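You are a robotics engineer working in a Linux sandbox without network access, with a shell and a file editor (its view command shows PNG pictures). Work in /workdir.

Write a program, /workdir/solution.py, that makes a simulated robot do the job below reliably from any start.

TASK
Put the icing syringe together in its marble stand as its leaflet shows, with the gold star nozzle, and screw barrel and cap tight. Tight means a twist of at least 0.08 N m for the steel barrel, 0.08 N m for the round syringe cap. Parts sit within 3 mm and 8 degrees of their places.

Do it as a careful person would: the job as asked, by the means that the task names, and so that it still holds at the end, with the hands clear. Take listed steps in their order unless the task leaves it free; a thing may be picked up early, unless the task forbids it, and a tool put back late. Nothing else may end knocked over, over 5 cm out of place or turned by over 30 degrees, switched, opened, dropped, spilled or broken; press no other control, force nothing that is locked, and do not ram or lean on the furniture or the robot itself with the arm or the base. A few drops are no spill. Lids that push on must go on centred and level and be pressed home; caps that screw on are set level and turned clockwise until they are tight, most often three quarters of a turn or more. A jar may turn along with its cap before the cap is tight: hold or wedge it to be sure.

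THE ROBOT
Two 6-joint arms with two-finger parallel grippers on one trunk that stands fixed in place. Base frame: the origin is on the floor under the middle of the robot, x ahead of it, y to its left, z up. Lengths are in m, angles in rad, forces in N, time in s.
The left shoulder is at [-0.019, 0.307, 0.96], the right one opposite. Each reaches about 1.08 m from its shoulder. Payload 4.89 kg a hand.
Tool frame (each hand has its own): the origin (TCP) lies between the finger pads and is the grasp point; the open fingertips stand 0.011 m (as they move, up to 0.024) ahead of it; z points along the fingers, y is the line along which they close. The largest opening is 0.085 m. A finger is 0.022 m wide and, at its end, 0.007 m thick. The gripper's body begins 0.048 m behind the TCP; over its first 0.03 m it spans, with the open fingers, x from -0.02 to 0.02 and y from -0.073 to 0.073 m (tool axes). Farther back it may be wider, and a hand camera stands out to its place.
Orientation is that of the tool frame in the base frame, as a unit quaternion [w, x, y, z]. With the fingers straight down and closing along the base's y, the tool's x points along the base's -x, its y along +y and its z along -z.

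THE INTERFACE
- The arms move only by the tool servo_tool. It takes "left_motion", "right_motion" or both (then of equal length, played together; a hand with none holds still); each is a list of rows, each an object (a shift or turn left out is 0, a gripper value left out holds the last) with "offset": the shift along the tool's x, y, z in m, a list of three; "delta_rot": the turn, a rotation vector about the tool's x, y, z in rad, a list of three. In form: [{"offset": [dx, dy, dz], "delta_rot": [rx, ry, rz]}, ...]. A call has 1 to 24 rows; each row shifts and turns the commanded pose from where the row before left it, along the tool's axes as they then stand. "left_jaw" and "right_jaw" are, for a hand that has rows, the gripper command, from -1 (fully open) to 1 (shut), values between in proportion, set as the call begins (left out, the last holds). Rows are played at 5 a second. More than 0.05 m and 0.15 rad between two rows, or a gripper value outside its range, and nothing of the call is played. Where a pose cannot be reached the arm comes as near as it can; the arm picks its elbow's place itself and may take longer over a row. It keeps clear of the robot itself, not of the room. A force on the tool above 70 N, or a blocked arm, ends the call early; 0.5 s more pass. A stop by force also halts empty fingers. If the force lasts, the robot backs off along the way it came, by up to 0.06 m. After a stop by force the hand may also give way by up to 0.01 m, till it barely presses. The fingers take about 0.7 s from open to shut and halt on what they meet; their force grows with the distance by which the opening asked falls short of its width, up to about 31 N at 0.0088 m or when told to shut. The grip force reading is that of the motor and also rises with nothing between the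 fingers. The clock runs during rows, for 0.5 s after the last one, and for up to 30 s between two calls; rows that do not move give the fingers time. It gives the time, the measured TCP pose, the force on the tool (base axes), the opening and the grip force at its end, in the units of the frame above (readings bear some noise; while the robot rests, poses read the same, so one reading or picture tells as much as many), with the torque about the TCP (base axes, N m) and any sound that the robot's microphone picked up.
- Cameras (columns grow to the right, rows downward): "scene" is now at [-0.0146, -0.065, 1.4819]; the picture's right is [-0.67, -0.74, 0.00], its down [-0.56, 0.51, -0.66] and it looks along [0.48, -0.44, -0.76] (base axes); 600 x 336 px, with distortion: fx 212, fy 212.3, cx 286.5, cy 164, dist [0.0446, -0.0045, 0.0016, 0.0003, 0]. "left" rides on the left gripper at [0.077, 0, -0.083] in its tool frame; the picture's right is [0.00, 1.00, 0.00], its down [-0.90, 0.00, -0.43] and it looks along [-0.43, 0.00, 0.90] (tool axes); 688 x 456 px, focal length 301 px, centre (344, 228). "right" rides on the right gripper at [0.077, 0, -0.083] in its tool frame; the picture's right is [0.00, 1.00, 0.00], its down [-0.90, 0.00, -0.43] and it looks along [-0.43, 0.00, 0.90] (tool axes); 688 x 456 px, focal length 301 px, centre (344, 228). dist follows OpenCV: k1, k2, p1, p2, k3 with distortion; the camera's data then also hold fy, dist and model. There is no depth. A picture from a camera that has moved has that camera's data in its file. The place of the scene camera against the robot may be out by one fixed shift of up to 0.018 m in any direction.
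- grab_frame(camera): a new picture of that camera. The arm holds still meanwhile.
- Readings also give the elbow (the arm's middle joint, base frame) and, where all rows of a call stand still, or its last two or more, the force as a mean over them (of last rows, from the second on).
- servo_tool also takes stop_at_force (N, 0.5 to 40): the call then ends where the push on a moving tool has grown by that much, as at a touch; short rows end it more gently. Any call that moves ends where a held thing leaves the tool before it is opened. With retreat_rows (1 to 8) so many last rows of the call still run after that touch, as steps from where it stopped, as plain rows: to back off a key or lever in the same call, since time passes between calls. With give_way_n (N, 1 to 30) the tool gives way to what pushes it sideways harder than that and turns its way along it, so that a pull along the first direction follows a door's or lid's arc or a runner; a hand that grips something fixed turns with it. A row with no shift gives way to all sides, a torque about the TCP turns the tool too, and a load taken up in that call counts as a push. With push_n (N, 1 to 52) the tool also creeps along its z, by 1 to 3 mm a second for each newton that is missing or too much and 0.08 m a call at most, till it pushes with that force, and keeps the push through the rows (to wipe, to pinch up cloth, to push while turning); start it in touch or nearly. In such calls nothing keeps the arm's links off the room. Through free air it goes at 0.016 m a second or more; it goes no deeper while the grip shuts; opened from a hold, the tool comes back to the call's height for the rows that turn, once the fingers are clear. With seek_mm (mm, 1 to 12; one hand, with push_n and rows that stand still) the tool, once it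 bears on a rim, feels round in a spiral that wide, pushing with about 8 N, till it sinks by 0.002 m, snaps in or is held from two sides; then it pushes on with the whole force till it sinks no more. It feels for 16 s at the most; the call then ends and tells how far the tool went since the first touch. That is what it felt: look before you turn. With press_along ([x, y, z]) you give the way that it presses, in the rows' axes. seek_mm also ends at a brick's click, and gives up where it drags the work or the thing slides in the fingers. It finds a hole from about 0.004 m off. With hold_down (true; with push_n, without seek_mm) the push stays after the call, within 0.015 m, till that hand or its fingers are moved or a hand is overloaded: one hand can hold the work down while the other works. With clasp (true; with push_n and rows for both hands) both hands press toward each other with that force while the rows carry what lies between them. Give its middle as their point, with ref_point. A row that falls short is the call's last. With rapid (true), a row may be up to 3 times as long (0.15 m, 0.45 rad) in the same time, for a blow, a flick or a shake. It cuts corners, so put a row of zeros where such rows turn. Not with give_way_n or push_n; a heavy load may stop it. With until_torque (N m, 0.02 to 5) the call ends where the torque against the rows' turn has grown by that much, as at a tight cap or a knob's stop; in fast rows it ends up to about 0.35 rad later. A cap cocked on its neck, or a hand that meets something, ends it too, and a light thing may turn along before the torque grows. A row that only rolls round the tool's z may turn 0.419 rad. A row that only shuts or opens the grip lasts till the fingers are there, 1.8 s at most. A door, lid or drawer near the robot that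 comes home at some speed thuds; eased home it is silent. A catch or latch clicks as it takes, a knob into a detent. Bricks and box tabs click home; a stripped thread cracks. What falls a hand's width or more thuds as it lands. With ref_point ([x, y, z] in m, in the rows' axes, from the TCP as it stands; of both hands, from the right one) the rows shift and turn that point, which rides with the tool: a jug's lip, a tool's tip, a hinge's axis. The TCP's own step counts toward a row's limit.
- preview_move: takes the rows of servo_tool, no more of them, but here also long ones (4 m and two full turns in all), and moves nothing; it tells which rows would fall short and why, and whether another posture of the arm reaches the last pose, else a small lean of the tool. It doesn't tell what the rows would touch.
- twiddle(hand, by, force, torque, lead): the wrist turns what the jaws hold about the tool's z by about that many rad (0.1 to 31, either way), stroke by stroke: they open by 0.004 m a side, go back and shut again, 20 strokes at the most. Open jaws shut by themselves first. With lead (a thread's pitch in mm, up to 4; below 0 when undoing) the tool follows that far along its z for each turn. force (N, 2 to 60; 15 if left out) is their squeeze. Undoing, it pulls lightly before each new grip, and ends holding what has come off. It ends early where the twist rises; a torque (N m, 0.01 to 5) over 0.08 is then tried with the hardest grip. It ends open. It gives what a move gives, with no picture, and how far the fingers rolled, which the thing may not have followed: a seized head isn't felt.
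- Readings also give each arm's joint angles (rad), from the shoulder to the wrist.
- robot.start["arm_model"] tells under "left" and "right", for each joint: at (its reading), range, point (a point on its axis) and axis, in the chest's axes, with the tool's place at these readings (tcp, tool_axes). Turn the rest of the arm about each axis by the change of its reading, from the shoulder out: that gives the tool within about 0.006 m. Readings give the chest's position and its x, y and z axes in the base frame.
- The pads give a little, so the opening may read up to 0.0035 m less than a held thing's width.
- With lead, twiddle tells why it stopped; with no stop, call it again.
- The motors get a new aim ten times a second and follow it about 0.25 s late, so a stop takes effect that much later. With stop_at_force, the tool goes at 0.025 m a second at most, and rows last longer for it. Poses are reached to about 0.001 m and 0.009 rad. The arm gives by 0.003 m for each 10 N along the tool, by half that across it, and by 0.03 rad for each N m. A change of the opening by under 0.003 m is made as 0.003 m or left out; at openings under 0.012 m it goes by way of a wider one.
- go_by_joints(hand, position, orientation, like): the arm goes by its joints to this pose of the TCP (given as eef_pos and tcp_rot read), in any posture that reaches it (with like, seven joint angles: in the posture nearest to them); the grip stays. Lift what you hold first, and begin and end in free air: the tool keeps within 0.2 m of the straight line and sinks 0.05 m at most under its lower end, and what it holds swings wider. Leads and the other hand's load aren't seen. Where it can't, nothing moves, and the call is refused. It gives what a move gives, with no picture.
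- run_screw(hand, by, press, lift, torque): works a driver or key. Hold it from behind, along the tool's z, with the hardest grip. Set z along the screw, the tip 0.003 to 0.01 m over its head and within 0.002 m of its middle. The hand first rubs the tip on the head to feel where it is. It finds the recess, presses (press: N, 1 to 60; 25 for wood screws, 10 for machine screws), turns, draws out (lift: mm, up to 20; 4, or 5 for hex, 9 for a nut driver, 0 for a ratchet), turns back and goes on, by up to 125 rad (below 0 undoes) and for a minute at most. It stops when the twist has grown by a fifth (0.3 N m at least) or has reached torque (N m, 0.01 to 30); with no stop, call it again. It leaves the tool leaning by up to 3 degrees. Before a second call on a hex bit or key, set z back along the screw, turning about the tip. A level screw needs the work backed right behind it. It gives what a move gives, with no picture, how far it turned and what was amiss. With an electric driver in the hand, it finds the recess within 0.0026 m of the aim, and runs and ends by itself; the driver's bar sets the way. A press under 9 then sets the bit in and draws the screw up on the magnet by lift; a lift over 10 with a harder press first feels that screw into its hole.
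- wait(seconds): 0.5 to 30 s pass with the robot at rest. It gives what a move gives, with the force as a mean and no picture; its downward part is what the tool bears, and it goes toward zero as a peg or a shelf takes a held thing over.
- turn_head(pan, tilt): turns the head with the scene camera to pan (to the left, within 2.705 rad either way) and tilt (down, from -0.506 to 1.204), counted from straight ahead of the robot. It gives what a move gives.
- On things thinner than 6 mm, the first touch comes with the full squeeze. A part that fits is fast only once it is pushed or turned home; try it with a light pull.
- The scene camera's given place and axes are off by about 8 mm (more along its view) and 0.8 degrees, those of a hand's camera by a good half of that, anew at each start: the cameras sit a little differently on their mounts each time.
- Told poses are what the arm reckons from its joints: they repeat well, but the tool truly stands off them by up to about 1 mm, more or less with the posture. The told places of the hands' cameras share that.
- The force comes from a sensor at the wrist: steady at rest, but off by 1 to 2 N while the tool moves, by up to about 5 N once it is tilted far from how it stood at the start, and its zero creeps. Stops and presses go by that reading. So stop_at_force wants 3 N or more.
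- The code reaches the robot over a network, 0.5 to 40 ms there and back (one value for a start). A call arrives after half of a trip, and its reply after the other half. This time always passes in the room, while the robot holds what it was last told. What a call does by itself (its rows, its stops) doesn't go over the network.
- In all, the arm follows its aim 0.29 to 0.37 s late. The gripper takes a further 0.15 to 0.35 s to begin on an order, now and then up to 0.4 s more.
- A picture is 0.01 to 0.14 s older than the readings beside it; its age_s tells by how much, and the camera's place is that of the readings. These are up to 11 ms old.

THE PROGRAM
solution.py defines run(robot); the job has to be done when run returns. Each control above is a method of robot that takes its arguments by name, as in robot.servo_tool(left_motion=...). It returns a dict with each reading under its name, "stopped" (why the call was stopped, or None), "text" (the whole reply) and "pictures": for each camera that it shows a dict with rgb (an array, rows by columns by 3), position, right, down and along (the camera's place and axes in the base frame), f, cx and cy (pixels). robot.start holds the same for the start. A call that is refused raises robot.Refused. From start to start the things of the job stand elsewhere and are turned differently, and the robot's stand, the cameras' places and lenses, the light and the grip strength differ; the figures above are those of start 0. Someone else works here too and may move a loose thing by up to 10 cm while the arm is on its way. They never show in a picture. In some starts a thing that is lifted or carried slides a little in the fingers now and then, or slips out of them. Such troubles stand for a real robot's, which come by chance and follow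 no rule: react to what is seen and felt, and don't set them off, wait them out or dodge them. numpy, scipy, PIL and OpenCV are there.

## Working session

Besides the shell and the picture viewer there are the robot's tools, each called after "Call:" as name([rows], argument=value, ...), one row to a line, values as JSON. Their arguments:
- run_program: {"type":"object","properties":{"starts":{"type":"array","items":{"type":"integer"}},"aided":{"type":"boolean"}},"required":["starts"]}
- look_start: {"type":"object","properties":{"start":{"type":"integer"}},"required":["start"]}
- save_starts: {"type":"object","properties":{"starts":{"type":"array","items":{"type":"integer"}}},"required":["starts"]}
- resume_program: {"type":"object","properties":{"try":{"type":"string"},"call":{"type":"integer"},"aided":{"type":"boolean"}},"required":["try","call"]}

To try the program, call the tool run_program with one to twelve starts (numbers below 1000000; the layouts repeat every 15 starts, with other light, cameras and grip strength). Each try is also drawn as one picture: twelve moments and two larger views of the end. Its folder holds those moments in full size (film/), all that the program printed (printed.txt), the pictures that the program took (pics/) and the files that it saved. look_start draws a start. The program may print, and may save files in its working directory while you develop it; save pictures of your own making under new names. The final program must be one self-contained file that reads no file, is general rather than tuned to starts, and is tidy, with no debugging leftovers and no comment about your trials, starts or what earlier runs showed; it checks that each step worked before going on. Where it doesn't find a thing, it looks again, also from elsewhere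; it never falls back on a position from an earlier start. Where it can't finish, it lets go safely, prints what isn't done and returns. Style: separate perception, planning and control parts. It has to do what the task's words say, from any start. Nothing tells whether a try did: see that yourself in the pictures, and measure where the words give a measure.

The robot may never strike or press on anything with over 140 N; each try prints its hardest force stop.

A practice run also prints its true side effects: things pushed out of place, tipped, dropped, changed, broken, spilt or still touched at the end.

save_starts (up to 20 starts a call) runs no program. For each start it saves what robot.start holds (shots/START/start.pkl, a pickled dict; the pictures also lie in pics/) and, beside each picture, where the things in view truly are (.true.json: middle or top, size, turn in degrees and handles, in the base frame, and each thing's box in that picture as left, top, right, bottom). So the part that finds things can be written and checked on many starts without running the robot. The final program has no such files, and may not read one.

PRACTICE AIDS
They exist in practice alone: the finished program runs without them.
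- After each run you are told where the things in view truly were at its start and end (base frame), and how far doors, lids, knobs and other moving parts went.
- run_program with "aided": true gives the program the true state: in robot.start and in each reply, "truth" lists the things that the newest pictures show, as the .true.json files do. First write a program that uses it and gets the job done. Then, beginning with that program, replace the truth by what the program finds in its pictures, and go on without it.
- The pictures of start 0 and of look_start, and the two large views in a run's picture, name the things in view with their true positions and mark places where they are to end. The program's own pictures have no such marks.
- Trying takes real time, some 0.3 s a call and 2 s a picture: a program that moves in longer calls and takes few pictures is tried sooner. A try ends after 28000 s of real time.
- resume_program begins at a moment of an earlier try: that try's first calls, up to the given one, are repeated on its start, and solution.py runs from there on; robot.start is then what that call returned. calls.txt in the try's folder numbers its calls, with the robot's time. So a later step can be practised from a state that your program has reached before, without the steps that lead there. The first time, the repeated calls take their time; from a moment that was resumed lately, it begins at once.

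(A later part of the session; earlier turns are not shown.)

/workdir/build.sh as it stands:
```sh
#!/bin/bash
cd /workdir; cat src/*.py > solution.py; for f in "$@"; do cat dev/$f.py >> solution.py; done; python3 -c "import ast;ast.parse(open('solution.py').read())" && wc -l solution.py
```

```bash
cd /workdir; ./build.sh; python3 dev/lint.py | tail -20; cat src/10_geometry.py src/20_camera.py
```

```text
1988 solution.py
unused local height corner_grips
unused local width corner_grips
unused local depth corner_grips
unused local aside corner_grips
unused local grid commonest_colour
unused local rigid refine
unused local random candidates
unused local score candidates
unused local fit detect
unused local floor detect
unused local pivot detect
unused local parts others
undefined parts top
unused local score track_assembly
unused local joints clearance
unused local onward transfers
unused local robot __init__
unused {'run'}
unused methods []
unread attrs set()
"""Assembles the icing syringe in its marble stand, in the order of the leaflet:
collar, star nozzle, barrel (screwed tight), plunger, cap (screwed tight).

The file has five parts: geometry, perception, planning, control and the job itself.
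Units are m, rad, N and s; frames are 4x4 matrices in the robot's base frame.
"""
import itertools
from dataclasses import dataclass, field, replace
from functools import cached_property, lru_cache

import cv2
import numpy as np
from scipy import ndimage
from scipy.optimize import least_squares
from scipy.spatial import ConvexHull
from scipy.spatial.transform import Rotation


class Mishap(Exception):
    """A step went otherwise than planned; the job looks again and tries anew."""


class Stuck(Exception):
    """The job can't go on."""


# ======================================================================================
# GEOMETRY: frames, the arms, the gripper and the parts
# ======================================================================================

TABLE_Z = 0.74
UP = np.array([0.0, 0.0, 1.0])
FINGERS_DOWN = np.diag([-1.0, 1.0, -1.0])
FULL_GAP = 0.085


def unit(v):
    v = np.asarray(v, float)
    return v / np.maximum(np.linalg.norm(v, axis=-1, keepdims=True), 1e-12)


def dot(a, b):
    return np.sum(a * b, -1)


def wrap(angle, period=2 * np.pi):
    return (angle + period / 2) % period - period / 2


def heading(angle):
    return np.stack([np.cos(angle), np.sin(angle), np.zeros_like(angle)], -1)


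def all_round(elevation, degrees):
    """Directions at this elevation, so many degrees apart."""
    return np.cos(elevation) * heading(np.radians(np.arange(0, 360, degrees))) + np.sin(elevation) * UP


def frame(position=(0, 0, 0), rotation=np.eye(3)):
    """Builds one frame, or a stack of them."""
    position, rotation = np.asarray(position, float), np.asarray(rotation, float)
    out = np.zeros(np.broadcast_shapes(position.shape[:-1], rotation.shape[:-2]) + (4, 4))
    out[..., :3, :3], out[..., :3, 3], out[..., 3, 3] = rotation, position, 1.0
    return out


def invert(frames):
    back = np.swapaxes(frames[..., :3, :3], -1, -2)
    return frame(-np.einsum("...ij,...j->...i", back, frames[..., :3, 3]), back)


def carry(frames, points):
    """Points given in each of the frames, as seen from outside."""
    return points @ np.swapaxes(frames[..., :3, :3], -1, -2) + frames[..., None, :3, 3]


def turn(vector):
    vector = np.asarray(vector, float)
    return Rotation.from_rotvec(vector.reshape(-1, 3)).as_matrix().reshape(vector.shape + (3,))


def yawed(angle):
    return turn(np.multiply.outer(angle, UP))


def facing(along):
    """Axes whose z points this way, for one direction or a stack of them."""
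    right = unit(np.cross(along, [1, 0, 0.01]))
    return np.stack([right, np.cross(unit(along), right), unit(along)], -1)


def shifted(frames, shift):
    out = frames.copy()
    out[..., :3, 3] += shift
    return out


def difference(a, b):
    """Distance and angle between two frames."""
    return (np.linalg.norm(a[:3, 3] - b[:3, 3]),
            Rotation.from_matrix(a[:3, :3].T @ b[:3, :3]).magnitude())


def tool_rotation(yaw, roll=0.0, pitch=0.0):
    """Fingers down with the camera looking toward yaw; pitch leans the fingers that way."""
    angles = np.stack(np.broadcast_arrays(yaw, roll, np.negative(pitch)), -1)
    matrices = Rotation.from_euler("ZXY", angles.reshape(-1, 3)).as_matrix()
    return matrices.reshape(angles.shape + (3,)) @ FINGERS_DOWN


def tool_angles(rotation):
    return Rotation.from_matrix(rotation @ FINGERS_DOWN).as_euler("ZXY") * [1, 1, -1]


class Kinematics:
    """Closed-form inverse kinematics of one arm, elbow up, from the robot's own model."""

    def __init__(self, start, side):
        model = start["arm_model"][side]
        point, axis = np.array(model["point"]), np.array(model["axis"])
        self.base = point[0] + start["chest position"]
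        self.sign, self.side = axis[0][2], np.sign(self.base[1])
        across = axis[1]
        self.upper, self.fore = np.linalg.norm(np.cross(point[[3, 4]] - point[[1, 3]], across), axis=1)
        self.offset = (point[5] - point[0]) @ across
        self.wrist = abs((point[6] - point[5]) @ axis[5])
        self.hand = abs((np.array(model["tcp"]) - point[5]) @ axis[6])
        self.limits = np.array(model["range"])[[0, 1, 3, 4, 5, 6]]
        self.limits += [[0.1, -0.1], [0.1, -0.1], [0.3, -0.17], [0.1, -0.1], [0, 0], [0.1, -0.1]]
        self.limits[4] = 0.35, np.pi - 0.35

    def solve(self, tools):
        """Joint angles, whether they are allowed, and the links' end points."""
        along, back = tools[..., :3, 2], -tools[..., :3, 0]
        wrist = tools[..., :3, 3] - self.hand * along
        reach = wrist - self.base
        radius = np.maximum(np.hypot(reach[..., 0], reach[..., 1]), abs(self.offset) + 1e-3)
        swing = np.arctan2(reach[..., 1], reach[..., 0]) - np.arcsin(self.offset / radius)
        out, across = heading(swing), heading(swing + np.pi / 2)
        link = unit(np.cross(along, across))
        far, high = dot(reach - self.wrist * link, out), (reach - self.wrist * link)[..., 2]
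        cosine = (far ** 2 + high ** 2 - self.upper ** 2 - self.fore ** 2) / (2 * self.upper * self.fore)
        elbow = np.arccos(np.clip(cosine, -1, 1))
        lift = np.arctan2(far, high) - np.arctan2(self.fore * np.sin(elbow),
                                                  self.upper + self.fore * np.cos(elbow))
        joints = np.stack([
            self.sign * swing, lift, elbow,
            lift + elbow + np.arctan2(link[..., 2], dot(link, out)),
            np.arccos(np.clip(self.sign * dot(along, across), -1, 1)),
            self.sign * np.arctan2(dot(np.cross(link, back), along), dot(link, back))], -1)
        allowed = np.all((joints >= self.limits[:, 0]) & (joints <= self.limits[:, 1]), -1)
        elbow_at = self.base + self.upper * (np.sin(lift)[..., None] * out + np.cos(lift)[..., None] * UP)
        knee = wrist - self.wrist * link
        return joints, allowed, np.stack([elbow_at, knee - self.offset * across, knee, wrist], -2)

    def coordinates(self, tool):
        """Position, yaw, roll and pitch, with the yaw counted as the last joint winds."""
        joints = self.solve(tool)[0]
        yaw, roll, pitch = tool_angles(tool[:3, :3])
        wound = self.sign * (joints[0] - joints[5])
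        return np.array([*tool[:3, 3], wound + wrap(yaw - wound), roll, pitch])

    def path(self, tools, step=0.012, angle_step=0.07):
        """Closely spaced frames through the given ones."""
        knots = [self.coordinates(tool) for tool in tools]
        rows = [knots[0][None]]
        for a, b in zip(knots, knots[1:]):
            count = int(np.ceil(max(np.linalg.norm(b[:3] - a[:3]) / step,
                                    np.abs(b[3:] - a[3:]).sum() / angle_step, 1)))
            rows.append(np.linspace(a, b, count + 1)[1:])
        rows = np.concatenate(rows)
        return frame(rows[:, :3], tool_rotation(*rows[:, 3:].T))


def tip_reach(gap):
    """How far the fingertips stand ahead of the TCP at this opening."""
    return np.interp(gap, [0, 0.017, 0.029, 0.042, 0.053, 0.0685, 0.085],
                     [0.024, 0.0244, 0.0238, 0.0223, 0.0203, 0.0168, 0.011])


# ======================================================================================
# PERCEPTION: pictures, the hand camera's true mount, the parts and the clutter
# ======================================================================================

MOUNT_SPREAD = np.array([0.004, 0.004, 0.008, 0.008, 0.008, 0.008])
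LEAST_SCORE = {STAND: 0.5, COLLAR: 0.5, NOZZLE: 0.27, BARREL: 0.5, PLUNGER: 0.45, CAP: 0.6}
LEAST_KNOWN_SCORE = 0.27
CHAMFER_GLEAM = 0.19


def ramp(value, zero, one):
    return np.clip((value - zero) / (one - zero), 0, 1)


def sample(image, pixels):
    """The image's values at pixels given as a table of any two dimensions."""
    return cv2.remap(image, np.float32(pixels), None, cv2.INTER_LINEAR, borderMode=cv2.BORDER_REPLICATE)


@dataclass
class Grid:
    """Square cells over the work area."""
    corner: np.ndarray
    step: float
    size: int

    @classmethod
    def around(cls, centre, width, step):
        return cls(np.asarray(centre[:2]) - width / 2, step, round(width / step))

    def finer(self, times):
        return Grid(self.corner, self.step / times, self.size * times)

    @cached_property
    def points(self):
        return self.corner + self.step * np.moveaxis(np.indices((self.size,) * 2), 0, -1)

    def cells(self, points):
        return np.clip(np.round((points[..., :2] - self.corner) / self.step).astype(int), 0, self.size - 1)

    def at(self, values, points):
        cells = self.cells(points)
        return values[cells[..., 0], cells[..., 1]]


IN_REACH = Grid.around([0.7, 0], 2.0, 0.02)


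@dataclass
class Camera:
    """What is learnt about a hand camera: its mount's error, and the table's colour on each cell in reach."""
    error: np.ndarray = field(default_factory=lambda: np.zeros(6))
    table_colour: np.ndarray = None


def nudge(change):
    return frame(change[:3], turn(change[3:]))


class View:
    """One picture of a hand camera, with the hand's state when it was taken."""

    def __init__(self, picture, camera, tool, gap):
        self.picture, self.rgb, self.camera, self.tool, self.gap = picture, picture["rgb"], camera, tool, gap
        axes = np.column_stack([unit(picture[name]) for name in ("right", "down", "along")])
        self.told = frame(picture["position"], axes)
        self.focal = picture["f"]
        self.centre = np.array([picture["cx"], picture["cy"]]) - 0.5
        self.lens = np.array([[self.focal, 0, self.centre[0]], [0, self.focal, self.centre[1]], [0, 0, 1]])
        self.shades = np.log(cv2.GaussianBlur(np.float32(self.rgb), (0, 0), 0.7) + 8)
        self.chroma = self.shades[..., [0, 2]] - self.shades[..., [1]]

    @property
    def pose(self):
        return self.told @ nudge(self.camera.error)

    @property
    def mount(self):
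        return invert(self.tool) @ self.pose

    def backdrop(self):
        """For each pixel, the colour that the table has in the light where it looks."""
        pose, (rows, columns) = self.pose, np.indices(self.rgb.shape[:2])
        rays = unit(self.rays(np.stack([columns, rows], -1))) @ pose[:3, :3].T
        spots = pose[:2, 3] + rays[..., :2] * (pose[2, 3] - TABLE_Z) / np.maximum(-rays[..., 2:], 0.45)
        return sample(self.camera.table_colour, (spots - IN_REACH.corner)[..., ::-1] / IN_REACH.step)

    @cached_property
    def materials(self):
        """How much each pixel looks like table, pink, gold and grey, judged against the table."""
        red, blue = np.moveaxis(self.chroma - self.backdrop(), -1, 0)
        red = red + 0.1 * ramp(np.exp(self.shades[..., 0]), 240, 258)  # what overexposure cuts off
        magenta, cool = red + 0.6 * blue, blue - 0.6 * red
        plain = ramp(cool, -0.28, -0.16)
        return np.float32(np.stack([
            ramp(np.abs(magenta), 0.085, 0.045) * plain * ramp(cool, 0.3, 0.2),
            ramp(magenta, 0.24, 0.42) * ramp(blue, -0.02, 0.1) * ramp(red, 1.2, 0.95),
            ramp(blue + 0.3 * np.minimum(red, 0.4), -0.15, -0.36),
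            ramp(magenta, 0.04, 0.09) * ramp(magenta, 0.36, 0.26) * plain], -1))

    @cached_property
    def clear(self):
        """One where the hand is out of the way, and zero on the picture's border."""
        mask = np.float32(~self.hand_mask(2))
        mask[:2] = mask[-2:] = mask[:, :2] = mask[:, -2:] = 0
        return mask

    def pixels(self, local):
        return self.centre + self.focal * local[..., :2] / np.maximum(local[..., 2:], 1e-3)

    def project(self, points):
        pose = self.pose
        return self.pixels((points - pose[:3, 3]) @ pose[:3, :3])

    def rays(self, pixels):
        return np.concatenate([(pixels - self.centre) / self.focal, np.ones_like(pixels[..., :1])], -1)

    def flatten(self, image, grid, height):
        """The image as cast on the level plane at this height, on the cells of the grid."""
        pose = self.pose
        plane = np.column_stack([[0, grid.step, 0], [grid.step, 0, 0], [*grid.corner, height] - pose[:3, 3]])
        warp = self.lens @ pose[:3, :3].T @ plane
        cells = np.arange(grid.size)
        ahead = warp[2, 0] * cells + warp[2, 1] * cells[:, None] + warp[2, 2] > 0.02
        flat = cv2.warpPerspective(image, warp, (grid.size,) * 2, flags=cv2.INTER_LINEAR | cv2.WARP_INVERSE_MAP)
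        flat[~ahead] = 0
        return flat

    def cover(self, faces, margin=0):
        """Mask of the pixels that the faces hide."""
        mask = np.zeros(self.rgb.shape[:2], np.uint8)
        for corners in np.clip(self.project(np.reshape(faces, (-1, 4, 3))), -4000, 4000):
            cv2.fillConvexPoly(mask, np.round(corners).astype(np.int32), 1)
        return cv2.dilate(mask, np.ones((2 * margin + 1,) * 2, np.uint8)) > 0

    def hand_mask(self, margin):
        boxes = gripper_boxes(self.gap)[:-3]
        boxes[..., 2] = np.maximum(boxes[..., 2], -0.085)
        return self.cover(carry(self.tool, box_faces(boxes)), margin)


def reading_offset(views):
    """The steady level shift between the tool's readings and the places told for its camera."""
    tools = np.array([view.tool for view in views])
    gaps = np.array([view.told[:3, 3] for view in views]) - tools[:, :3, 3]
    terms = np.concatenate([tools[:, :3, :3], np.tile(np.eye(3, 2), (len(views), 1, 1))], 2)
    return np.append(np.linalg.lstsq(terms.reshape(-1, 5), gaps.ravel(), rcond=None)[0][3:], 0)


def match_features(views):
    """Pairs of rays, each with the numbers of its two views, that show the same spot."""
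    rays, descriptors = [], []
    for view in views:
        keys, found = cv2.SIFT_create(1500, contrastThreshold=0.015).detectAndCompute(
            cv2.cvtColor(view.rgb, cv2.COLOR_RGB2GRAY), np.uint8(~view.hand_mask(10)))
        rays.append(view.rays(np.array([key.pt for key in keys]) - 0.25))
        descriptors.append(np.sqrt(found / found.sum(1, keepdims=True)))
    numbers, pairs = [], []
    for i, j in itertools.combinations(range(len(views)), 2):
        if difference(views[i].told, views[j].told)[0] < 0.04:
            continue
        distance = 1 - descriptors[i] @ descriptors[j].T
        nearest, two = distance.argmin(1), np.partition(distance, 1, 1)
        good = (two[:, 0] < 0.64 * two[:, 1]) & (distance.argmin(0)[nearest] == np.arange(len(nearest)))
        numbers += [(i, j)] * good.sum()
        pairs.append(np.stack([rays[i][good], rays[j][nearest[good]]], 1))
    return np.array(numbers), np.concatenate(pairs)


class Features:
    """Spots that were recognised in two views each."""

    def __init__(self, views):
        self.views = views
        self.numbers, self.pairs = match_features(views)

    def lines(self, error):
        poses = (np.array([view.told for view in self.views]) @ nudge(error))[self.numbers]
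        return poses[..., :3, 3], np.einsum("nkij,nkj->nki", poses[..., :3, :3], self.pairs)

    def misses(self, error):
        """By how many pixels the two rays to each spot pass each other."""
        origins, rays = self.lines(error)
        normals = np.cross(unit(origins[:, 1] - origins[:, 0])[:, None], rays)
        return self.views[0].focal * np.sum(normals[:, 0] * rays[:, 1], 1) / np.linalg.norm(normals, axis=(1, 2))

    def mount_error(self):
        """The error of the camera's mount with which the rays meet best."""
        best = np.zeros(6)
        for gate in (12, 3, 1.5):
            near = np.abs(self.misses(best)) < gate
            best = least_squares(lambda error: np.append(self.misses(error)[near], error / MOUNT_SPREAD),
                                 best, loss="cauchy", f_scale=gate / 4, x_scale=MOUNT_SPREAD).x
        return best

    def points(self):
        error = self.views[0].camera.error
        origins, rays = self.lines(error)
        rays = unit(rays)
        normal = np.cross(rays[:, 0], rays[:, 1])
        sine = np.maximum(np.linalg.norm(normal, axis=1), 1e-6)
        depth = np.sum(np.cross(origins[:, 1] - origins[:, 0], rays[:, 1]) * normal, 1) / sine ** 2
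        sound = (np.abs(self.misses(error)) < 1.5) & (sine > 0.15) & (depth > 0.05)
        return (origins[:, 0] + depth[:, None] * rays[:, 0])[sound]


def commonest_colour(views, centre):
    """The commonest pale colour round this point of the table, which is the table's own."""
    grid = Grid.around(centre, 0.5, 0.01)
    colours = np.concatenate([view.flatten(view.chroma, grid, TABLE_Z)[
        view.flatten(view.clear, grid, TABLE_Z) > 0.99] for view in views])
    colours = colours[np.all(np.abs(colours - [0, -0.15]) < [0.25, 0.3], 1)]
    colours = colours[::len(colours) // 2000 + 1]
    counts = np.sum(np.linalg.norm(colours[:, None] - colours, axis=-1) < 0.04, 1)
    common = colours[counts > 0.5 * counts.max()]
    colour = common[np.argmin(common @ [1, 0.6])]
    for _ in range(5):
        colour = np.median(colours[np.linalg.norm(colours - colour, axis=1) < 0.06], 0)
    return colour


def learn_table_colour(views, centre):
    """Follows the table's colour outward from this point, as the light on it gets warmer or cooler."""
    def spread(values):
        return sum(share * cv2.GaussianBlur(np.float32(values), (0, 0), width) for share, width in ((1, 3), (0.05, 12)))

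    colour, drift = commonest_colour(views, centre), np.zeros((IN_REACH.size,) * 2)
    red, blue = np.moveaxis([view.flatten(view.chroma, IN_REACH, TABLE_Z) - colour for view in views], -1, 0)
    magenta, cool = red + 0.6 * blue, blue - 0.6 * red
    alike = (np.abs(magenta) < 0.045) & [view.flatten(view.clear, IN_REACH, TABLE_Z) > 0.99 for view in views]
    for reach in np.linspace(0.25, 0.7, 12):
        table = alike & (np.abs(cool - drift) < 0.08) & (np.linalg.norm(IN_REACH.points - centre, axis=-1) < reach)
        drift = spread(np.sum(table * cool, 0)) / (spread(table.sum(0)) + 1e-4)
    views[0].camera.table_colour = np.float32(colour + drift[..., None] * np.array([-0.6, 1]) / 1.36)


def calibrate(views, centre):
    """Learns the camera's mount and the table's colour. Gives the shift that the tool's readings need."""
    shift = reading_offset(views)
    for view in views:
        view.tool = shifted(view.tool, shift)
    views[0].camera.error = Features(views).mount_error()
    learn_table_colour(views, centre)
    return shift
```

Call:
run_program(starts=[100,101,102,103,104,105,106,107,108,109])

```text
start 100: the program ran to its end; ended at 443 s after 244 calls; force stops 0; side effects: none; picture: runs/028_start100/film.png
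truly, at the start (base frame, m): marble syringe stand middle [0.785, -0.047, 0.765], turned 132.0 degrees; six-sided collar middle [0.533, -0.041, 0.754], turned 76.0 degrees; star nozzle middle [0.626, -0.1, 0.759], turned -89.0 degrees; plunger middle [0.611, -0.006, 0.809], turned 140.0 degrees; steel barrel middle [0.746, -0.23, 0.762], turned 56.0 degrees; round syringe cap middle [0.889, -0.144, 0.749], turned -16.0 degrees; plain nozzle middle [0.668, 0.159, 0.767], turned -45.0 degrees; nozzle block middle [0.647, 0.138, 0.758], turned -45.0 degrees; hulled strawberry middle [0.839, -0.322, 0.761], turned -45.0 degrees; icing syringe leaflet middle [0.913, 0.176, 0.873], turned -47.0 degrees
truly, at the end (base frame, m): marble syringe stand middle [0.785, -0.047, 0.765], turned 132.0 degrees; six-sided collar middle [0.785, -0.047, 0.79], turned 9.0 degrees; star nozzle middle [0.786, -0.047, 0.771], turned -92.0 degrees; plunger middle [0.785, -0.047, 0.86], turned 139.0 degrees; steel barrel middle [0.785, -0.047, 0.833], turned 24.0 degrees; round syringe cap middle [0.785, -0.047, 0.881], turned -174.0 degrees; icing syringe leaflet middle [0.913, 0.176, 0.873], turned -47.0 degrees; plain nozzle middle [0.668, 0.159, 0.767], turned -45.0 degrees; nozzle block middle [0.647, 0.138, 0.758], turned -45.0 degrees; hulled strawberry middle [0.881, -0.28, 0.761], turned 165.0 degrees; hulled strawberry middle [0.839, -0.322, 0.761], turned -45.0 degrees; small red velvet cake middle [1.029, -0.223, 0.787], turned -45.0 degrees; hulled strawberry middle [0.919, -0.318, 0.761], turned -125.0 degrees; hulled strawberry middle [0.877, -0.361, 0.761], turned 25.0 degrees; strawberry plate middle [0.898, -0.339, 0.744], turned -45.0 degrees
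The syringe is assembled; barrel and cap are tight.

start 101: the program ran to its end; ended at 502 s after 249 calls; force stops 0; side effects: none; picture: runs/028_start101/film.png
truly, at the start (base frame, m): marble syringe stand middle [0.746, -0.052, 0.765], turned 66.0 degrees; six-sided collar middle [0.558, 0.01, 0.754], turned 45.0 degrees; star nozzle middle [0.622, -0.093, 0.759], turned -22.0 degrees; plunger middle [0.885, -0.016, 0.809], turned -95.0 degrees; steel barrel middle [0.849, -0.213, 0.762], turned -25.0 degrees; round syringe cap middle [0.918, -0.114, 0.749], turned -54.0 degrees; plain nozzle middle [0.704, 0.124, 0.767], turned -45.0 degrees; nozzle block middle [0.682, 0.103, 0.758], turned -45.0 degrees; icing syringe leaflet middle [1.023, 0.106, 0.873], turned -42.0 degrees
truly, at the end (base frame, m): marble syringe stand middle [0.746, -0.052, 0.765], turned 66.0 degrees; six-sided collar middle [0.746, -0.052, 0.79], turned 63.0 degrees; star nozzle middle [0.746, -0.053, 0.771], turned 1.0 degrees; plunger middle [0.746, -0.053, 0.86], turned -89.0 degrees; steel barrel middle [0.746, -0.052, 0.833], turned -28.0 degrees; round syringe cap middle [0.746, -0.052, 0.881], turned 123.0 degrees; plain nozzle middle [0.704, 0.124, 0.767], turned -45.0 degrees; nozzle block middle [0.682, 0.103, 0.758], turned -45.0 degrees; icing syringe leaflet middle [1.023, 0.106, 0.873], turned -42.0 degrees; hulled strawberry middle [0.917, -0.315, 0.761], turned 165.0 degrees; hulled strawberry middle [0.874, -0.357, 0.761], turned -45.0 degrees
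The syringe is assembled; barrel and cap are tight.

start 102: the program ran to its end; ended at 488 s after 261 calls; force stops 0; side effects: none; picture: runs/028_start102/film.png
truly, at the start (base frame, m): marble syringe stand middle [0.629, -0.519, 0.765], turned -155.0 degrees; six-sided collar middle [0.637, -0.4, 0.754], turned -89.0 degrees; star nozzle middle [0.514, -0.348, 0.759], turned -157.0 degrees; plunger middle [0.68, -0.668, 0.809], turned -174.0 degrees; steel barrel middle [0.469, -0.497, 0.762], turned 109.0 degrees; round syringe cap middle [0.505, -0.663, 0.749], turned 129.0 degrees; hulled strawberry middle [0.465, -0.771, 0.761], turned -90.0 degrees; hulled strawberry middle [0.525, -0.771, 0.761], turned 120.0 degrees; hulled strawberry middle [0.465, -0.825, 0.761], turned -20.0 degrees; hulled strawberry middle [0.525, -0.825, 0.761], turned -170.0 degrees; strawberry plate middle [0.495, -0.825, 0.744], turned -90.0 degrees; hulled strawberry middle [0.465, -0.879, 0.761], turned 50.0 degrees; hulled strawberry middle [0.525, -0.879, 0.761], turned -100.0 degrees; nozzle block middle [0.655, -0.31, 0.758], turned -90.0 degrees; small red velvet cake middle [0.67, -0.835, 0.787], turned -90.0 degrees; plain nozzle middle [0.685, -0.31, 0.767], turned -90.0 degrees
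truly, at the end (base frame, m): marble syringe stand middle [0.629, -0.519, 0.765], turned -155.0 degrees; six-sided collar middle [0.629, -0.519, 0.79], turned 22.0 degrees; star nozzle middle [0.629, -0.52, 0.771], turned -161.0 degrees; plunger middle [0.628, -0.519, 0.86], turned -173.0 degrees; steel barrel middle [0.629, -0.519, 0.833], turned -38.0 degrees; round syringe cap middle [0.629, -0.519, 0.881], turned -20.0 degrees; icing syringe leaflet middle [0.874, -0.563, 0.873], turned -87.0 degrees; plain nozzle middle [0.685, -0.31, 0.767], turned -90.0 degrees; nozzle block middle [0.655, -0.31, 0.758], turned -90.0 degrees; hulled strawberry middle [0.525, -0.771, 0.761], turned 120.0 degrees; small red velvet cake middle [0.67, -0.835, 0.787], turned -90.0 degrees; hulled strawberry middle [0.465, -0.771, 0.761], turned -90.0 degrees; hulled strawberry middle [0.525, -0.825, 0.761], turned -170.0 degrees; strawberry plate middle [0.495, -0.825, 0.744], turned -90.0 degrees; hulled strawberry middle [0.465, -0.825, 0.761], turned -20.0 degrees
The syringe is assembled; barrel and cap are tight.

start 103: the program ran to its end; ended at 442 s after 236 calls; force stops 0; side effects: none; picture: runs/028_start103/film.png
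truly, at the start (base frame, m): marble syringe stand middle [0.863, -0.164, 0.765], turned 41.0 degrees; six-sided collar middle [0.518, -0.04, 0.754], turned 89.0 degrees; star nozzle middle [0.627, -0.041, 0.759], turned -17.0 degrees; plunger middle [0.725, -0.288, 0.809], turned 74.0 degrees; steel barrel middle [0.725, -0.125, 0.762], turned -167.0 degrees; round syringe cap middle [0.655, -0.219, 0.749], turned 152.0 degrees; plain nozzle middle [0.633, 0.124, 0.767], turned -45.0 degrees; nozzle block middle [0.612, 0.103, 0.758], turned -45.0 degrees; icing syringe leaflet middle [0.931, 0.107, 0.873], turned -31.0 degrees; hulled strawberry middle [0.803, -0.357, 0.761], turned -45.0 degrees; hulled strawberry middle [0.846, -0.315, 0.761], turned 165.0 degrees; hulled strawberry middle [0.842, -0.396, 0.761], turned 25.0 degrees; strawberry plate middle [0.863, -0.374, 0.744], turned -45.0 degrees; hulled strawberry middle [0.884, -0.353, 0.761], turned -125.0 degrees; hulled strawberry middle [0.88, -0.434, 0.761], turned 95.0 degrees
truly, at the end (base frame, m): marble syringe stand middle [0.863, -0.164, 0.765], turned 41.0 degrees; six-sided collar middle [0.863, -0.164, 0.79], turned 39.0 degrees; star nozzle middle [0.863, -0.164, 0.771], turned -37.0 degrees; plunger middle [0.862, -0.164, 0.86], turned 73.0 degrees; steel barrel middle [0.863, -0.164, 0.833], turned -36.0 degrees; round syringe cap middle [0.863, -0.164, 0.881], turned -8.0 degrees; hulled strawberry middle [0.846, -0.315, 0.761], turned 165.0 degrees; small red velvet cake middle [0.994, -0.258, 0.787], turned -45.0 degrees; hulled strawberry middle [0.803, -0.357, 0.761], turned -45.0 degrees; hulled strawberry middle [0.884, -0.353, 0.761], turned -125.0 degrees; hulled strawberry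 middle [0.842, -0.396, 0.761], turned 25.0 degrees; strawberry plate middle [0.863, -0.374, 0.744], turned -45.0 degrees; icing syringe leaflet middle [0.931, 0.107, 0.873], turned -31.0 degrees; hulled strawberry middle [0.922, -0.391, 0.761], turned -55.0 degrees; hulled strawberry middle [0.88, -0.434, 0.761], turned 95.0 degrees; plain nozzle middle [0.633, 0.124, 0.767], turned -45.0 degrees
The syringe is assembled; barrel and cap are tight.

start 104: the program ran to its end; ended at 842 s after 422 calls; force stops 0; side effects: none; picture: runs/028_start104/film.png
truly, at the start (base frame, m): marble syringe stand middle [0.763, 0.063, 0.765], turned -4.0 degrees; six-sided collar middle [0.541, 0.054, 0.754], turned -113.0 degrees; star nozzle middle [0.66, -0.096, 0.759], turned -178.0 degrees; plunger middle [0.593, 0.0, 0.809], turned -30.0 degrees; steel barrel middle [0.967, -0.068, 0.762], turned -60.0 degrees; round syringe cap middle [0.747, -0.193, 0.749], turned 83.0 degrees; plain nozzle middle [0.704, 0.194, 0.767], turned -45.0 degrees; nozzle block middle [0.682, 0.173, 0.758], turned -45.0 degrees; hulled strawberry middle [0.874, -0.287, 0.761], turned -45.0 degrees; hulled strawberry middle [0.912, -0.325, 0.761], turned 25.0 degrees; hulled strawberry middle [0.916, -0.245, 0.761], turned 165.0 degrees; hulled strawberry middle [0.95, -0.363, 0.761], turned 95.0 degrees; strawberry plate middle [0.933, -0.304, 0.744], turned -45.0 degrees; hulled strawberry middle [0.955, -0.283, 0.761], turned -125.0 degrees; hulled strawberry middle [0.993, -0.321, 0.761], turned -55.0 degrees
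truly, at the end (base frame, m): marble syringe stand middle [0.763, 0.063, 0.765], turned -5.0 degrees; six-sided collar middle [0.763, 0.063, 0.79], turned -128.0 degrees; plunger middle [0.763, 0.063, 0.86], turned -44.0 degrees; steel barrel middle [0.763, 0.063, 0.833], turned -40.0 degrees; round syringe cap middle [0.763, 0.063, 0.881], turned -65.0 degrees; plain nozzle middle [0.704, 0.194, 0.767], turned -45.0 degrees; nozzle block middle [0.682, 0.173, 0.758], turned -45.0 degrees; icing syringe leaflet middle [1.029, 0.153, 0.873], turned -45.0 degrees; hulled strawberry middle [0.916, -0.245, 0.761], turned 165.0 degrees
Looking again: the barrel is no longer where it was.
Looking again: the stand is no longer where it was.
The syringe is assembled; barrel and cap are tight.

start 105: the program ran to its end; ended at 498 s after 261 calls; force stops 0; side effects: none; picture: runs/028_start105/film.png
truly, at the start (base frame, m): marble syringe stand middle [0.597, -0.551, 0.765], turned -5.0 degrees; six-sided collar middle [0.568, -0.368, 0.754], turned 111.0 degrees; star nozzle middle [0.455, -0.335, 0.759], turned 81.0 degrees; plunger middle [0.737, -0.519, 0.809], turned -121.0 degrees; steel barrel middle [0.509, -0.447, 0.762], turned -180.0 degrees; round syringe cap middle [0.699, -0.665, 0.749], turned -60.0 degrees; nozzle block middle [0.705, -0.31, 0.758], turned -90.0 degrees; plain nozzle middle [0.735, -0.31, 0.767], turned -90.0 degrees; hulled strawberry middle [0.515, -0.771, 0.761], turned -90.0 degrees
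truly, at the end (base frame, m): marble syringe stand middle [0.597, -0.551, 0.765], turned -5.0 degrees; six-sided collar middle [0.597, -0.551, 0.79], turned 51.0 degrees; star nozzle middle [0.597, -0.551, 0.771], turned 89.0 degrees; plunger middle [0.597, -0.55, 0.86], turned -126.0 degrees; steel barrel middle [0.597, -0.551, 0.833], turned 72.0 degrees; round syringe cap middle [0.597, -0.551, 0.881], turned 110.0 degrees; hulled strawberry middle [0.575, -0.771, 0.761], turned 120.0 degrees; hulled strawberry middle [0.515, -0.771, 0.761], turned -90.0 degrees; plain nozzle middle [0.735, -0.31, 0.767], turned -90.0 degrees; hulled strawberry middle [0.575, -0.825, 0.761], turned -170.0 degrees; nozzle block middle [0.705, -0.31, 0.758], turned -90.0 degrees; small red velvet cake middle [0.72, -0.835, 0.787], turned -90.0 degrees; hulled strawberry middle [0.515, -0.825, 0.761], turned -20.0 degrees; icing syringe leaflet middle [0.947, -0.524, 0.873], turned -75.0 degrees; strawberry plate middle [0.545, -0.825, 0.744], turned -90.0 degrees; hulled strawberry middle [0.515, -0.879, 0.761], turned 50.0 degrees
The syringe is assembled; barrel and cap are tight.

start 106: the program ran to its end; ended at 570 s after 314 calls; force stops 0; side effects: none; picture: runs/028_start106/film.png
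truly, at the start (base frame, m): marble syringe stand middle [0.865, -0.088, 0.765], turned -70.0 degrees; six-sided collar middle [0.709, -0.323, 0.754], turned 32.0 degrees; star nozzle middle [0.774, 0.085, 0.759], turned 133.0 degrees; plunger middle [0.796, -0.276, 0.809], turned -147.0 degrees; steel barrel middle [0.581, -0.091, 0.762], turned 179.0 degrees; round syringe cap middle [0.647, -0.173, 0.749], turned 137.0 degrees; plain nozzle middle [0.668, 0.089, 0.767], turned -45.0 degrees; nozzle block middle [0.647, 0.067, 0.758], turned -45.0 degrees; icing syringe leaflet middle [0.978, 0.091, 0.873], turned -43.0 degrees; hulled strawberry middle [0.839, -0.393, 0.761], turned -45.0 degrees
truly, at the end (base frame, m): marble syringe stand middle [0.865, -0.088, 0.765], turned -70.0 degrees; six-sided collar middle [0.865, -0.088, 0.79], turned -13.0 degrees; star nozzle middle [0.865, -0.088, 0.771], turned 121.0 degrees; plunger middle [0.865, -0.089, 0.86], turned -145.0 degrees; steel barrel middle [0.865, -0.088, 0.833], turned -48.0 degrees; round syringe cap middle [0.865, -0.088, 0.881], turned -57.0 degrees; icing syringe leaflet middle [0.978, 0.091, 0.873], turned -43.0 degrees; plain nozzle middle [0.668, 0.089, 0.767], turned -45.0 degrees; nozzle block middle [0.647, 0.067, 0.758], turned -45.0 degrees; hulled strawberry middle [0.881, -0.35, 0.761], turned 165.0 degrees; hulled strawberry middle [0.839, -0.393, 0.761], turned -45.0 degrees; small red velvet cake middle [1.029, -0.293, 0.787], turned -45.0 degrees; hulled strawberry middle [0.919, -0.389, 0.761], turned -125.0 degrees; hulled strawberry middle [0.877, -0.431, 0.761], turned 25.0 degrees; strawberry plate middle [0.898, -0.41, 0.744], turned -45.0 degrees
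Looking again: the collar is no longer where it was.
Looking again: the barrel slipped out of the fingers.
The syringe is assembled; barrel and cap are tight.

start 107: the program ran to its end; ended at 514 s after 262 calls; force stops 0; side effects: none; picture: runs/028_start107/film.png
truly, at the start (base frame, m): marble syringe stand middle [0.676, 0.025, 0.765], turned 132.0 degrees; six-sided collar middle [0.535, 0.097, 0.754], turned 128.0 degrees; star nozzle middle [0.681, 0.261, 0.759], turned -81.0 degrees; plunger middle [0.866, 0.042, 0.809], turned -31.0 degrees; steel barrel middle [0.85, -0.078, 0.762], turned 37.0 degrees; round syringe cap middle [0.497, -0.016, 0.749], turned -143.0 degrees; plain nozzle middle [0.633, 0.194, 0.767], turned -45.0 degrees; nozzle block middle [0.612, 0.173, 0.758], turned -45.0 degrees; icing syringe leaflet middle [0.903, 0.25, 0.873], turned -48.0 degrees; hulled strawberry middle [0.803, -0.287, 0.761], turned -45.0 degrees; hulled strawberry middle [0.846, -0.245, 0.761], turned 165.0 degrees; hulled strawberry middle [0.841, -0.325, 0.761], turned 25.0 degrees
truly, at the end (base frame, m): marble syringe stand middle [0.676, 0.025, 0.765], turned 131.0 degrees; six-sided collar middle [0.676, 0.025, 0.79], turned 68.0 degrees; star nozzle middle [0.676, 0.026, 0.771], turned -109.0 degrees; plunger middle [0.676, 0.026, 0.86], turned -50.0 degrees; steel barrel middle [0.676, 0.025, 0.833], turned 1.0 degrees; round syringe cap middle [0.676, 0.025, 0.881], turned 17.0 degrees; plain nozzle middle [0.633, 0.194, 0.767], turned -45.0 degrees; nozzle block middle [0.612, 0.173, 0.758], turned -45.0 degrees; icing syringe leaflet middle [0.903, 0.25, 0.873], turned -48.0 degrees; hulled strawberry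 middle [0.846, -0.245, 0.761], turned 165.0 degrees; hulled strawberry middle [0.803, -0.287, 0.761], turned -45.0 degrees
The syringe is assembled; barrel and cap are tight.

start 108: the program ran to its end; ended at 464 s after 240 calls; force stops 0; side effects: none; picture: runs/028_start108/film.png
truly, at the start (base frame, m): marble syringe stand middle [0.654, -0.516, 0.765], turned -94.0 degrees; six-sided collar middle [0.515, -0.518, 0.754], turned -11.0 degrees; star nozzle middle [0.515, -0.378, 0.759], turned 64.0 degrees; plunger middle [0.779, -0.626, 0.809], turned 44.0 degrees; steel barrel middle [0.78, -0.473, 0.762], turned -60.0 degrees; round syringe cap middle [0.505, -0.63, 0.749], turned 165.0 degrees; hulled strawberry middle [0.515, -0.821, 0.761], turned -90.0 degrees; hulled strawberry middle [0.575, -0.821, 0.761], turned 120.0 degrees; hulled strawberry middle [0.515, -0.875, 0.761], turned -20.0 degrees; strawberry plate middle [0.545, -0.875, 0.744], turned -90.0 degrees; hulled strawberry middle [0.575, -0.875, 0.761], turned -170.0 degrees; hulled strawberry middle [0.515, -0.929, 0.761], turned 50.0 degrees; hulled strawberry middle [0.575, -0.929, 0.761], turned -100.0 degrees; small red velvet cake middle [0.72, -0.885, 0.787], turned -90.0 degrees
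truly, at the end (base frame, m): marble syringe stand middle [0.654, -0.517, 0.765], turned -94.0 degrees; six-sided collar middle [0.654, -0.517, 0.79], turned 23.0 degrees; star nozzle middle [0.653, -0.517, 0.771], turned 40.0 degrees; plunger middle [0.654, -0.516, 0.86], turned 47.0 degrees; steel barrel middle [0.654, -0.517, 0.833], turned 7.0 degrees; round syringe cap middle [0.654, -0.517, 0.881], turned -5.0 degrees; plain nozzle middle [0.735, -0.36, 0.767], turned -90.0 degrees; nozzle block middle [0.705, -0.36, 0.758], turned -90.0 degrees; icing syringe leaflet middle [0.946, -0.535, 0.873], turned -90.0 degrees; hulled strawberry middle [0.575, -0.821, 0.761], turned 120.0 degrees; hulled strawberry middle [0.515, -0.821, 0.761], turned -90.0 degrees
The syringe is assembled; barrel and cap are tight.

start 109: the program ran to its end; ended at 734 s after 383 calls; force stops 0; side effects: none; picture: runs/028_start109/film.png
truly, at the start (base frame, m): marble syringe stand middle [0.81, -0.008, 0.765], turned -36.0 degrees; six-sided collar middle [0.617, 0.063, 0.754], turned -87.0 degrees; star nozzle middle [0.774, 0.154, 0.759], turned -35.0 degrees; plunger middle [0.884, 0.07, 0.809], turned -75.0 degrees; steel barrel middle [0.547, -0.027, 0.762], turned 106.0 degrees; round syringe cap middle [0.877, -0.108, 0.749], turned 112.0 degrees; plain nozzle middle [0.703, 0.195, 0.767], turned -45.0 degrees; nozzle block middle [0.682, 0.174, 0.758], turned -45.0 degrees; hulled strawberry middle [0.874, -0.287, 0.761], turned -45.0 degrees; hulled strawberry middle [0.912, -0.325, 0.761], turned 25.0 degrees; hulled strawberry middle [0.917, -0.244, 0.761], turned 165.0 degrees; strawberry plate middle [0.934, -0.304, 0.744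], turned -45.0 degrees; hulled strawberry middle [0.955, -0.282, 0.761], turned -125.0 degrees; hulled strawberry middle [0.95, -0.363, 0.761], turned 95.0 degrees; hulled strawberry middle [0.993, -0.321, 0.761], turned -55.0 degrees; icing syringe leaflet middle [0.97, 0.206, 0.873], turned -43.0 degrees
truly, at the end (base frame, m): marble syringe stand middle [0.81, -0.008, 0.765], turned -36.0 degrees; six-sided collar middle [0.81, -0.008, 0.79], turned -99.0 degrees; star nozzle middle [0.809, -0.008, 0.771], turned -48.0 degrees; plunger middle [0.809, -0.008, 0.86], turned -87.0 degrees; steel barrel middle [0.81, -0.008, 0.833], turned -118.0 degrees; round syringe cap middle [0.81, -0.008, 0.881], turned 172.0 degrees; plain nozzle middle [0.703, 0.195, 0.767], turned -45.0 degrees; icing syringe leaflet middle [0.97, 0.206, 0.873], turned -43.0 degrees; nozzle block middle [0.682, 0.174, 0.758], turned -45.0 degrees; hulled strawberry middle [0.917, -0.244, 0.761], turned 165.0 degrees; hulled strawberry middle [0.874, -0.287, 0.761], turned -45.0 degrees; small red velvet cake middle [1.064, -0.187, 0.787], turned -45.0 degrees; hulled strawberry middle [0.955, -0.282, 0.761], turned -125.0 degrees; hulled strawberry middle [0.912, -0.325, 0.761], turned 25.0 degrees
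Looking again: the barrel is no longer where it was.
Looking again: the barrel slipped out of the fingers.
Looking again: the barrel slipped out of the fingers.
The syringe is assembled; barrel and cap are tight.
```

View /workdir/runs/028_start104/film.png

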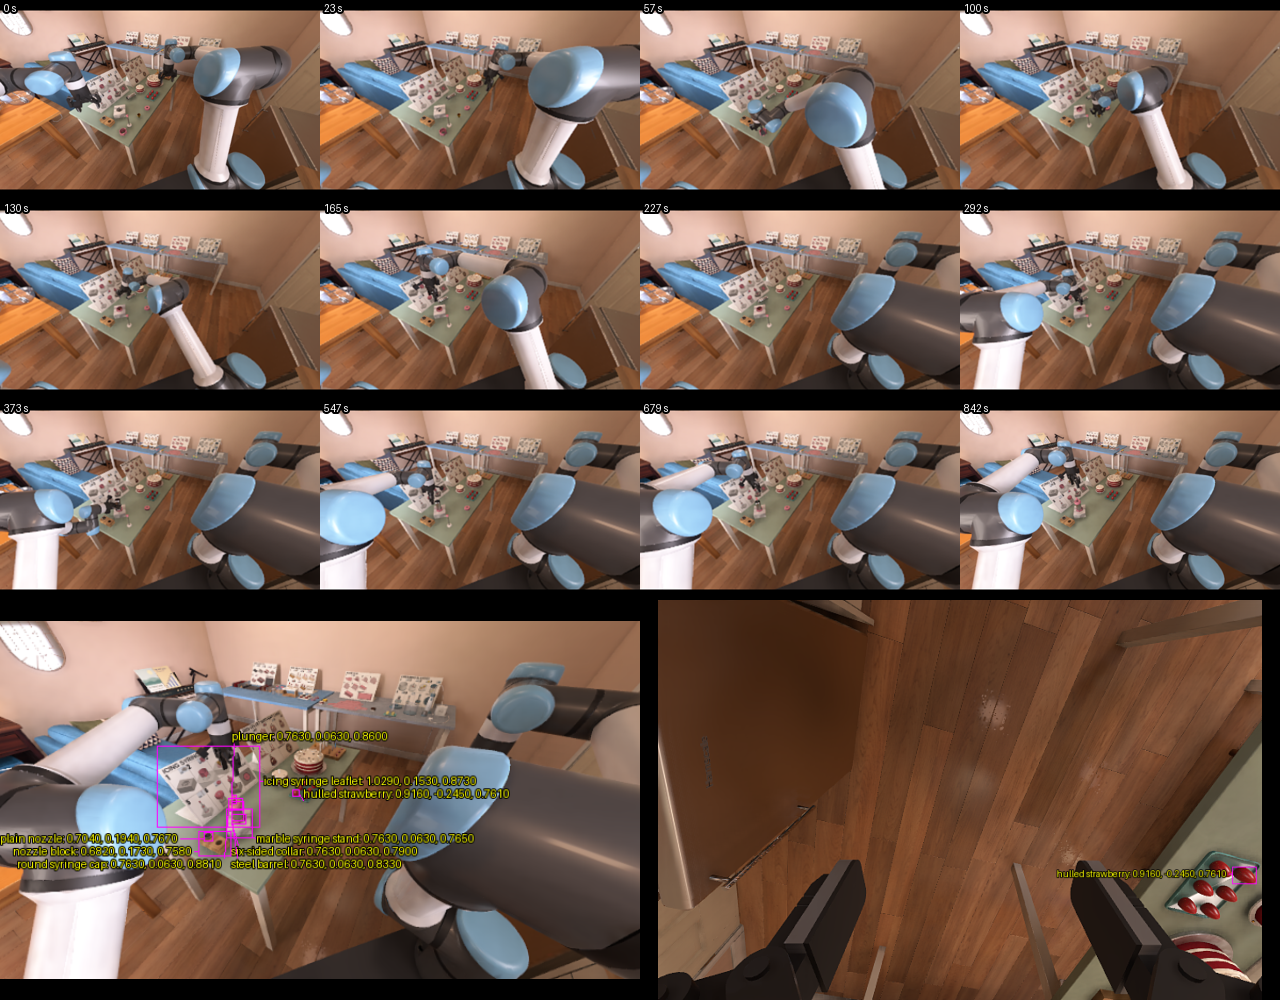

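```bash
cd /workdir; cp solution.py old/solution_028.py; ls runs/028_start104 runs/028_start104/film; ls runs/028_start104/pics | wc -l;  ls runs/028_start104/pics | tail -8
```

```text
runs/028_start104:
calls.txt
film
film.png
pics
printed.txt
solution.py

runs/028_start104/film:
00_0s.png
01_23s.png
02_57s.png
03_100s.png
04_130s.png
05_165s.png
06_227s.png
07_292s.png
08_373s.png
09_547s.png
10_679s.png
11_842s.png
194
412_left.json
412_left.png
417_left.json
417_left.png
464_left.json
464_left.png
467_left.json
467_left.png
```

```bash
cd /workdir; ./build.sh debug
```

```text
2059 solution.py
```

Call:
run_program(starts=[104,109], aided=true)

```text
start 104: the program ran to its end; ended at 464 s after 251 calls; force stops 0; side effects: none; picture: runs/029_start104/film.png
truly, at the start (base frame, m): marble syringe stand middle [0.763, 0.063, 0.765], turned -4.0 degrees; six-sided collar middle [0.541, 0.054, 0.754], turned -113.0 degrees; star nozzle middle [0.66, -0.096, 0.759], turned -178.0 degrees; plunger middle [0.593, 0.0, 0.809], turned -30.0 degrees; steel barrel middle [0.967, -0.068, 0.762], turned -60.0 degrees; round syringe cap middle [0.747, -0.193, 0.749], turned 83.0 degrees; plain nozzle middle [0.704, 0.194, 0.767], turned -45.0 degrees; nozzle block middle [0.682, 0.173, 0.758], turned -45.0 degrees; hulled strawberry middle [0.874, -0.287, 0.761], turned -45.0 degrees; hulled strawberry middle [0.912, -0.325, 0.761], turned 25.0 degrees; hulled strawberry middle [0.916, -0.245, 0.761], turned 165.0 degrees; hulled strawberry middle [0.95, -0.363, 0.761], turned 95.0 degrees; strawberry plate middle [0.933, -0.304, 0.744], turned -45.0 degrees; hulled strawberry middle [0.955, -0.283, 0.761], turned -125.0 degrees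; hulled strawberry middle [0.993, -0.321, 0.761], turned -55.0 degrees
truly, at the end (base frame, m): marble syringe stand middle [0.763, 0.063, 0.765], turned -5.0 degrees; six-sided collar middle [0.763, 0.063, 0.79], turned -128.0 degrees; star nozzle middle [0.763, 0.063, 0.771], turned -179.0 degrees; plunger middle [0.763, 0.063, 0.86], turned -21.0 degrees; steel barrel middle [0.763, 0.063, 0.833], turned 37.0 degrees; round syringe cap middle [0.763, 0.063, 0.881], turned -100.0 degrees; plain nozzle middle [0.704, 0.194, 0.767], turned -45.0 degrees; nozzle block middle [0.682, 0.173, 0.758], turned -45.0 degrees; icing syringe leaflet middle [1.029, 0.153, 0.873], turned -45.0 degrees
The syringe is assembled; barrel and cap are tight.

start 109: the program ran to its end; ended at 542 s after 286 calls; force stops 0; side effects: none; picture: runs/029_start109/film.png
truly, at the start (base frame, m): marble syringe stand middle [0.81, -0.008, 0.765], turned -36.0 degrees; six-sided collar middle [0.617, 0.063, 0.754], turned -87.0 degrees; star nozzle middle [0.774, 0.154, 0.759], turned -35.0 degrees; plunger middle [0.884, 0.07, 0.809], turned -75.0 degrees; steel barrel middle [0.547, -0.027, 0.762], turned 106.0 degrees; round syringe cap middle [0.877, -0.108, 0.749], turned 112.0 degrees; plain nozzle middle [0.703, 0.195, 0.767], turned -45.0 degrees; nozzle block middle [0.682, 0.174, 0.758], turned -45.0 degrees; hulled strawberry middle [0.874, -0.287, 0.761], turned -45.0 degrees; hulled strawberry middle [0.912, -0.325, 0.761], turned 25.0 degrees; hulled strawberry middle [0.917, -0.244, 0.761], turned 165.0 degrees; strawberry plate middle [0.934, -0.304, 0.744], turned -45.0 degrees; hulled strawberry middle [0.955, -0.282, 0.761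], turned -125.0 degrees; hulled strawberry middle [0.95, -0.363, 0.761], turned 95.0 degrees; hulled strawberry middle [0.993, -0.321, 0.761], turned -55.0 degrees; icing syringe leaflet middle [0.97, 0.206, 0.873], turned -43.0 degrees
truly, at the end (base frame, m): marble syringe stand middle [0.81, -0.008, 0.765], turned -36.0 degrees; six-sided collar middle [0.81, -0.008, 0.79], turned -99.0 degrees; star nozzle middle [0.809, -0.008, 0.771], turned -43.0 degrees; plunger middle [0.809, -0.007, 0.86], turned -93.0 degrees; steel barrel middle [0.81, -0.008, 0.833], turned -23.0 degrees; round syringe cap middle [0.81, -0.008, 0.881], turned -50.0 degrees; plain nozzle middle [0.703, 0.195, 0.767], turned -45.0 degrees; icing syringe leaflet middle [0.97, 0.206, 0.873], turned -43.0 degrees; nozzle block middle [0.682, 0.174, 0.758], turned -45.0 degrees; hulled strawberry middle [0.917, -0.244, 0.761], turned 165.0 degrees; hulled strawberry middle [0.874, -0.287, 0.761], turned -45.0 degrees; small red velvet cake middle [1.064, -0.187, 0.787], turned -45.0 degrees; hulled strawberry middle [0.955, -0.282, 0.761], turned -125.0 degrees; hulled strawberry middle [0.912, -0.325, 0.761], turned 25.0 degrees
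Looking again: the collar is no longer where it was.
The syringe is assembled; barrel and cap are tight.
```

```bash
cd /workdir; ./build.sh >/dev/null; cat runs/028_start104/pics/412_left.json | cut -c1-700; echo; grep grab runs/028_start104/calls.txt | awk '{printf "%s@%s ", $1,$2}'; echo; ls runs/028_start104/pics/*.png | xargs -n1 basename | tr '\n' ' '; cat runs/028_start104/printed.txt
```

```text
{"position": [0.7265, 0.1241, 1.043], "right": [0.8434, 0.537, -0.0189], "down": [0.4482, -0.6835, 0.5761], "along": [0.2965, -0.4943, -0.8172], "f": 300.6, "cx": 344.0, "cy": 228.0, "age_s": 0.094}

3@5.4 6@10.5 9@13.2 12@16.4 15@19.1 18@20.8 21@23.3 24@26.2 27@29.0 30@42.6 34@51.5 38@57.1 40@61.5 42@63.7 44@69.2 51@78.8 55@87.5 60@95.7 62@100.0 64@101.6 66@105.0 73@115.4 77@124.4 81@133.8 85@141.6 90@151.5 97@161.9 100@164.6 103@167.8 106@170.5 109@172.2 112@174.7 115@177.6 118@180.4 121@209.1 125@218.1 132@234.5 135@238.2 138@241.4 141@244.2 144@246.8 147@249.3 150@252.3 153@255.0 157@287.5 160@292.4 163@297.2 168@307.6 170@312.0 172@314.3 174@320.0 182@330.0 185@335.4 187@337.9 190@347.6 194@352.2 200@375.4 204@385.6 207@395.1 219@417.3 222@420.1 225@423.0 228@425.7 231@427.4 234@430.0 237@432.9 240@435.6 243@462.5 247@471.8 252@481.8 254@486.1 256@488.6 259@498.3 263@503.1 274@535.9 277@540.9 282@550.4 320@635.7 323@640.7 327@644.9 329@649.2 331@650.8 333@654.7 342@674.4 345@679.4 349@683.5 352@689.0 354@691.4 356@695.6 364@714.1 367@719.0 372@728.7 417@834.6 420@839.5 
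000_left.png 000_right.png 000_scene.png 004_right.png 008_right.png 011_right.png 015_right.png 018_right.png 021_right.png 025_right.png 028_right.png 032_right.png 036_right.png 041_right.png 046_right.png 048_right.png 051_right.png 054_right.png 062_right.png 067_right.png 073_right.png 076_right.png 078_right.png 080_right.png 089_right.png 094_right.png 099_right.png 104_right.png 110_right.png 118_right.png 122_right.png 125_right.png 128_right.png 131_right.png 135_right.png 138_right.png 141_right.png 145_right.png 150_right.png 158_left.png 161_left.png 165_left.png 168_left.png 171_left.png 174_left.png 177_left.png 181_left.png 186_left.png 190_left.png 193_left.png 198_left.png 201_left.png 203_left.png 205_left.png 214_left.png 217_left.png 219_left.png 223_left.png 227_left.png 234_left.png 238_left.png 242_left.png 255_left.png 258_left.png 261_left.png 264_left.png 267_left.png 270_left.png 273_left.png 276_left.png 280_left.png 284_left.png 289_left.png 292_left.png 294_left.png 297_left.png 301_left.png 313_left.png 316_left.png 322_left.png 362_left.png 365_left.png 370_left.png 372_left.png 374_left.png 376_left.png 385_left.png 389_left.png 393_left.png 396_left.png 398_left.png 400_left.png 408_left.png 412_left.png 417_left.png 464_left.png 467_left.png Looking again: the barrel is no longer where it was.
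Looking again: the stand is no longer where it was.
The syringe is assembled; barrel and cap are tight.
```

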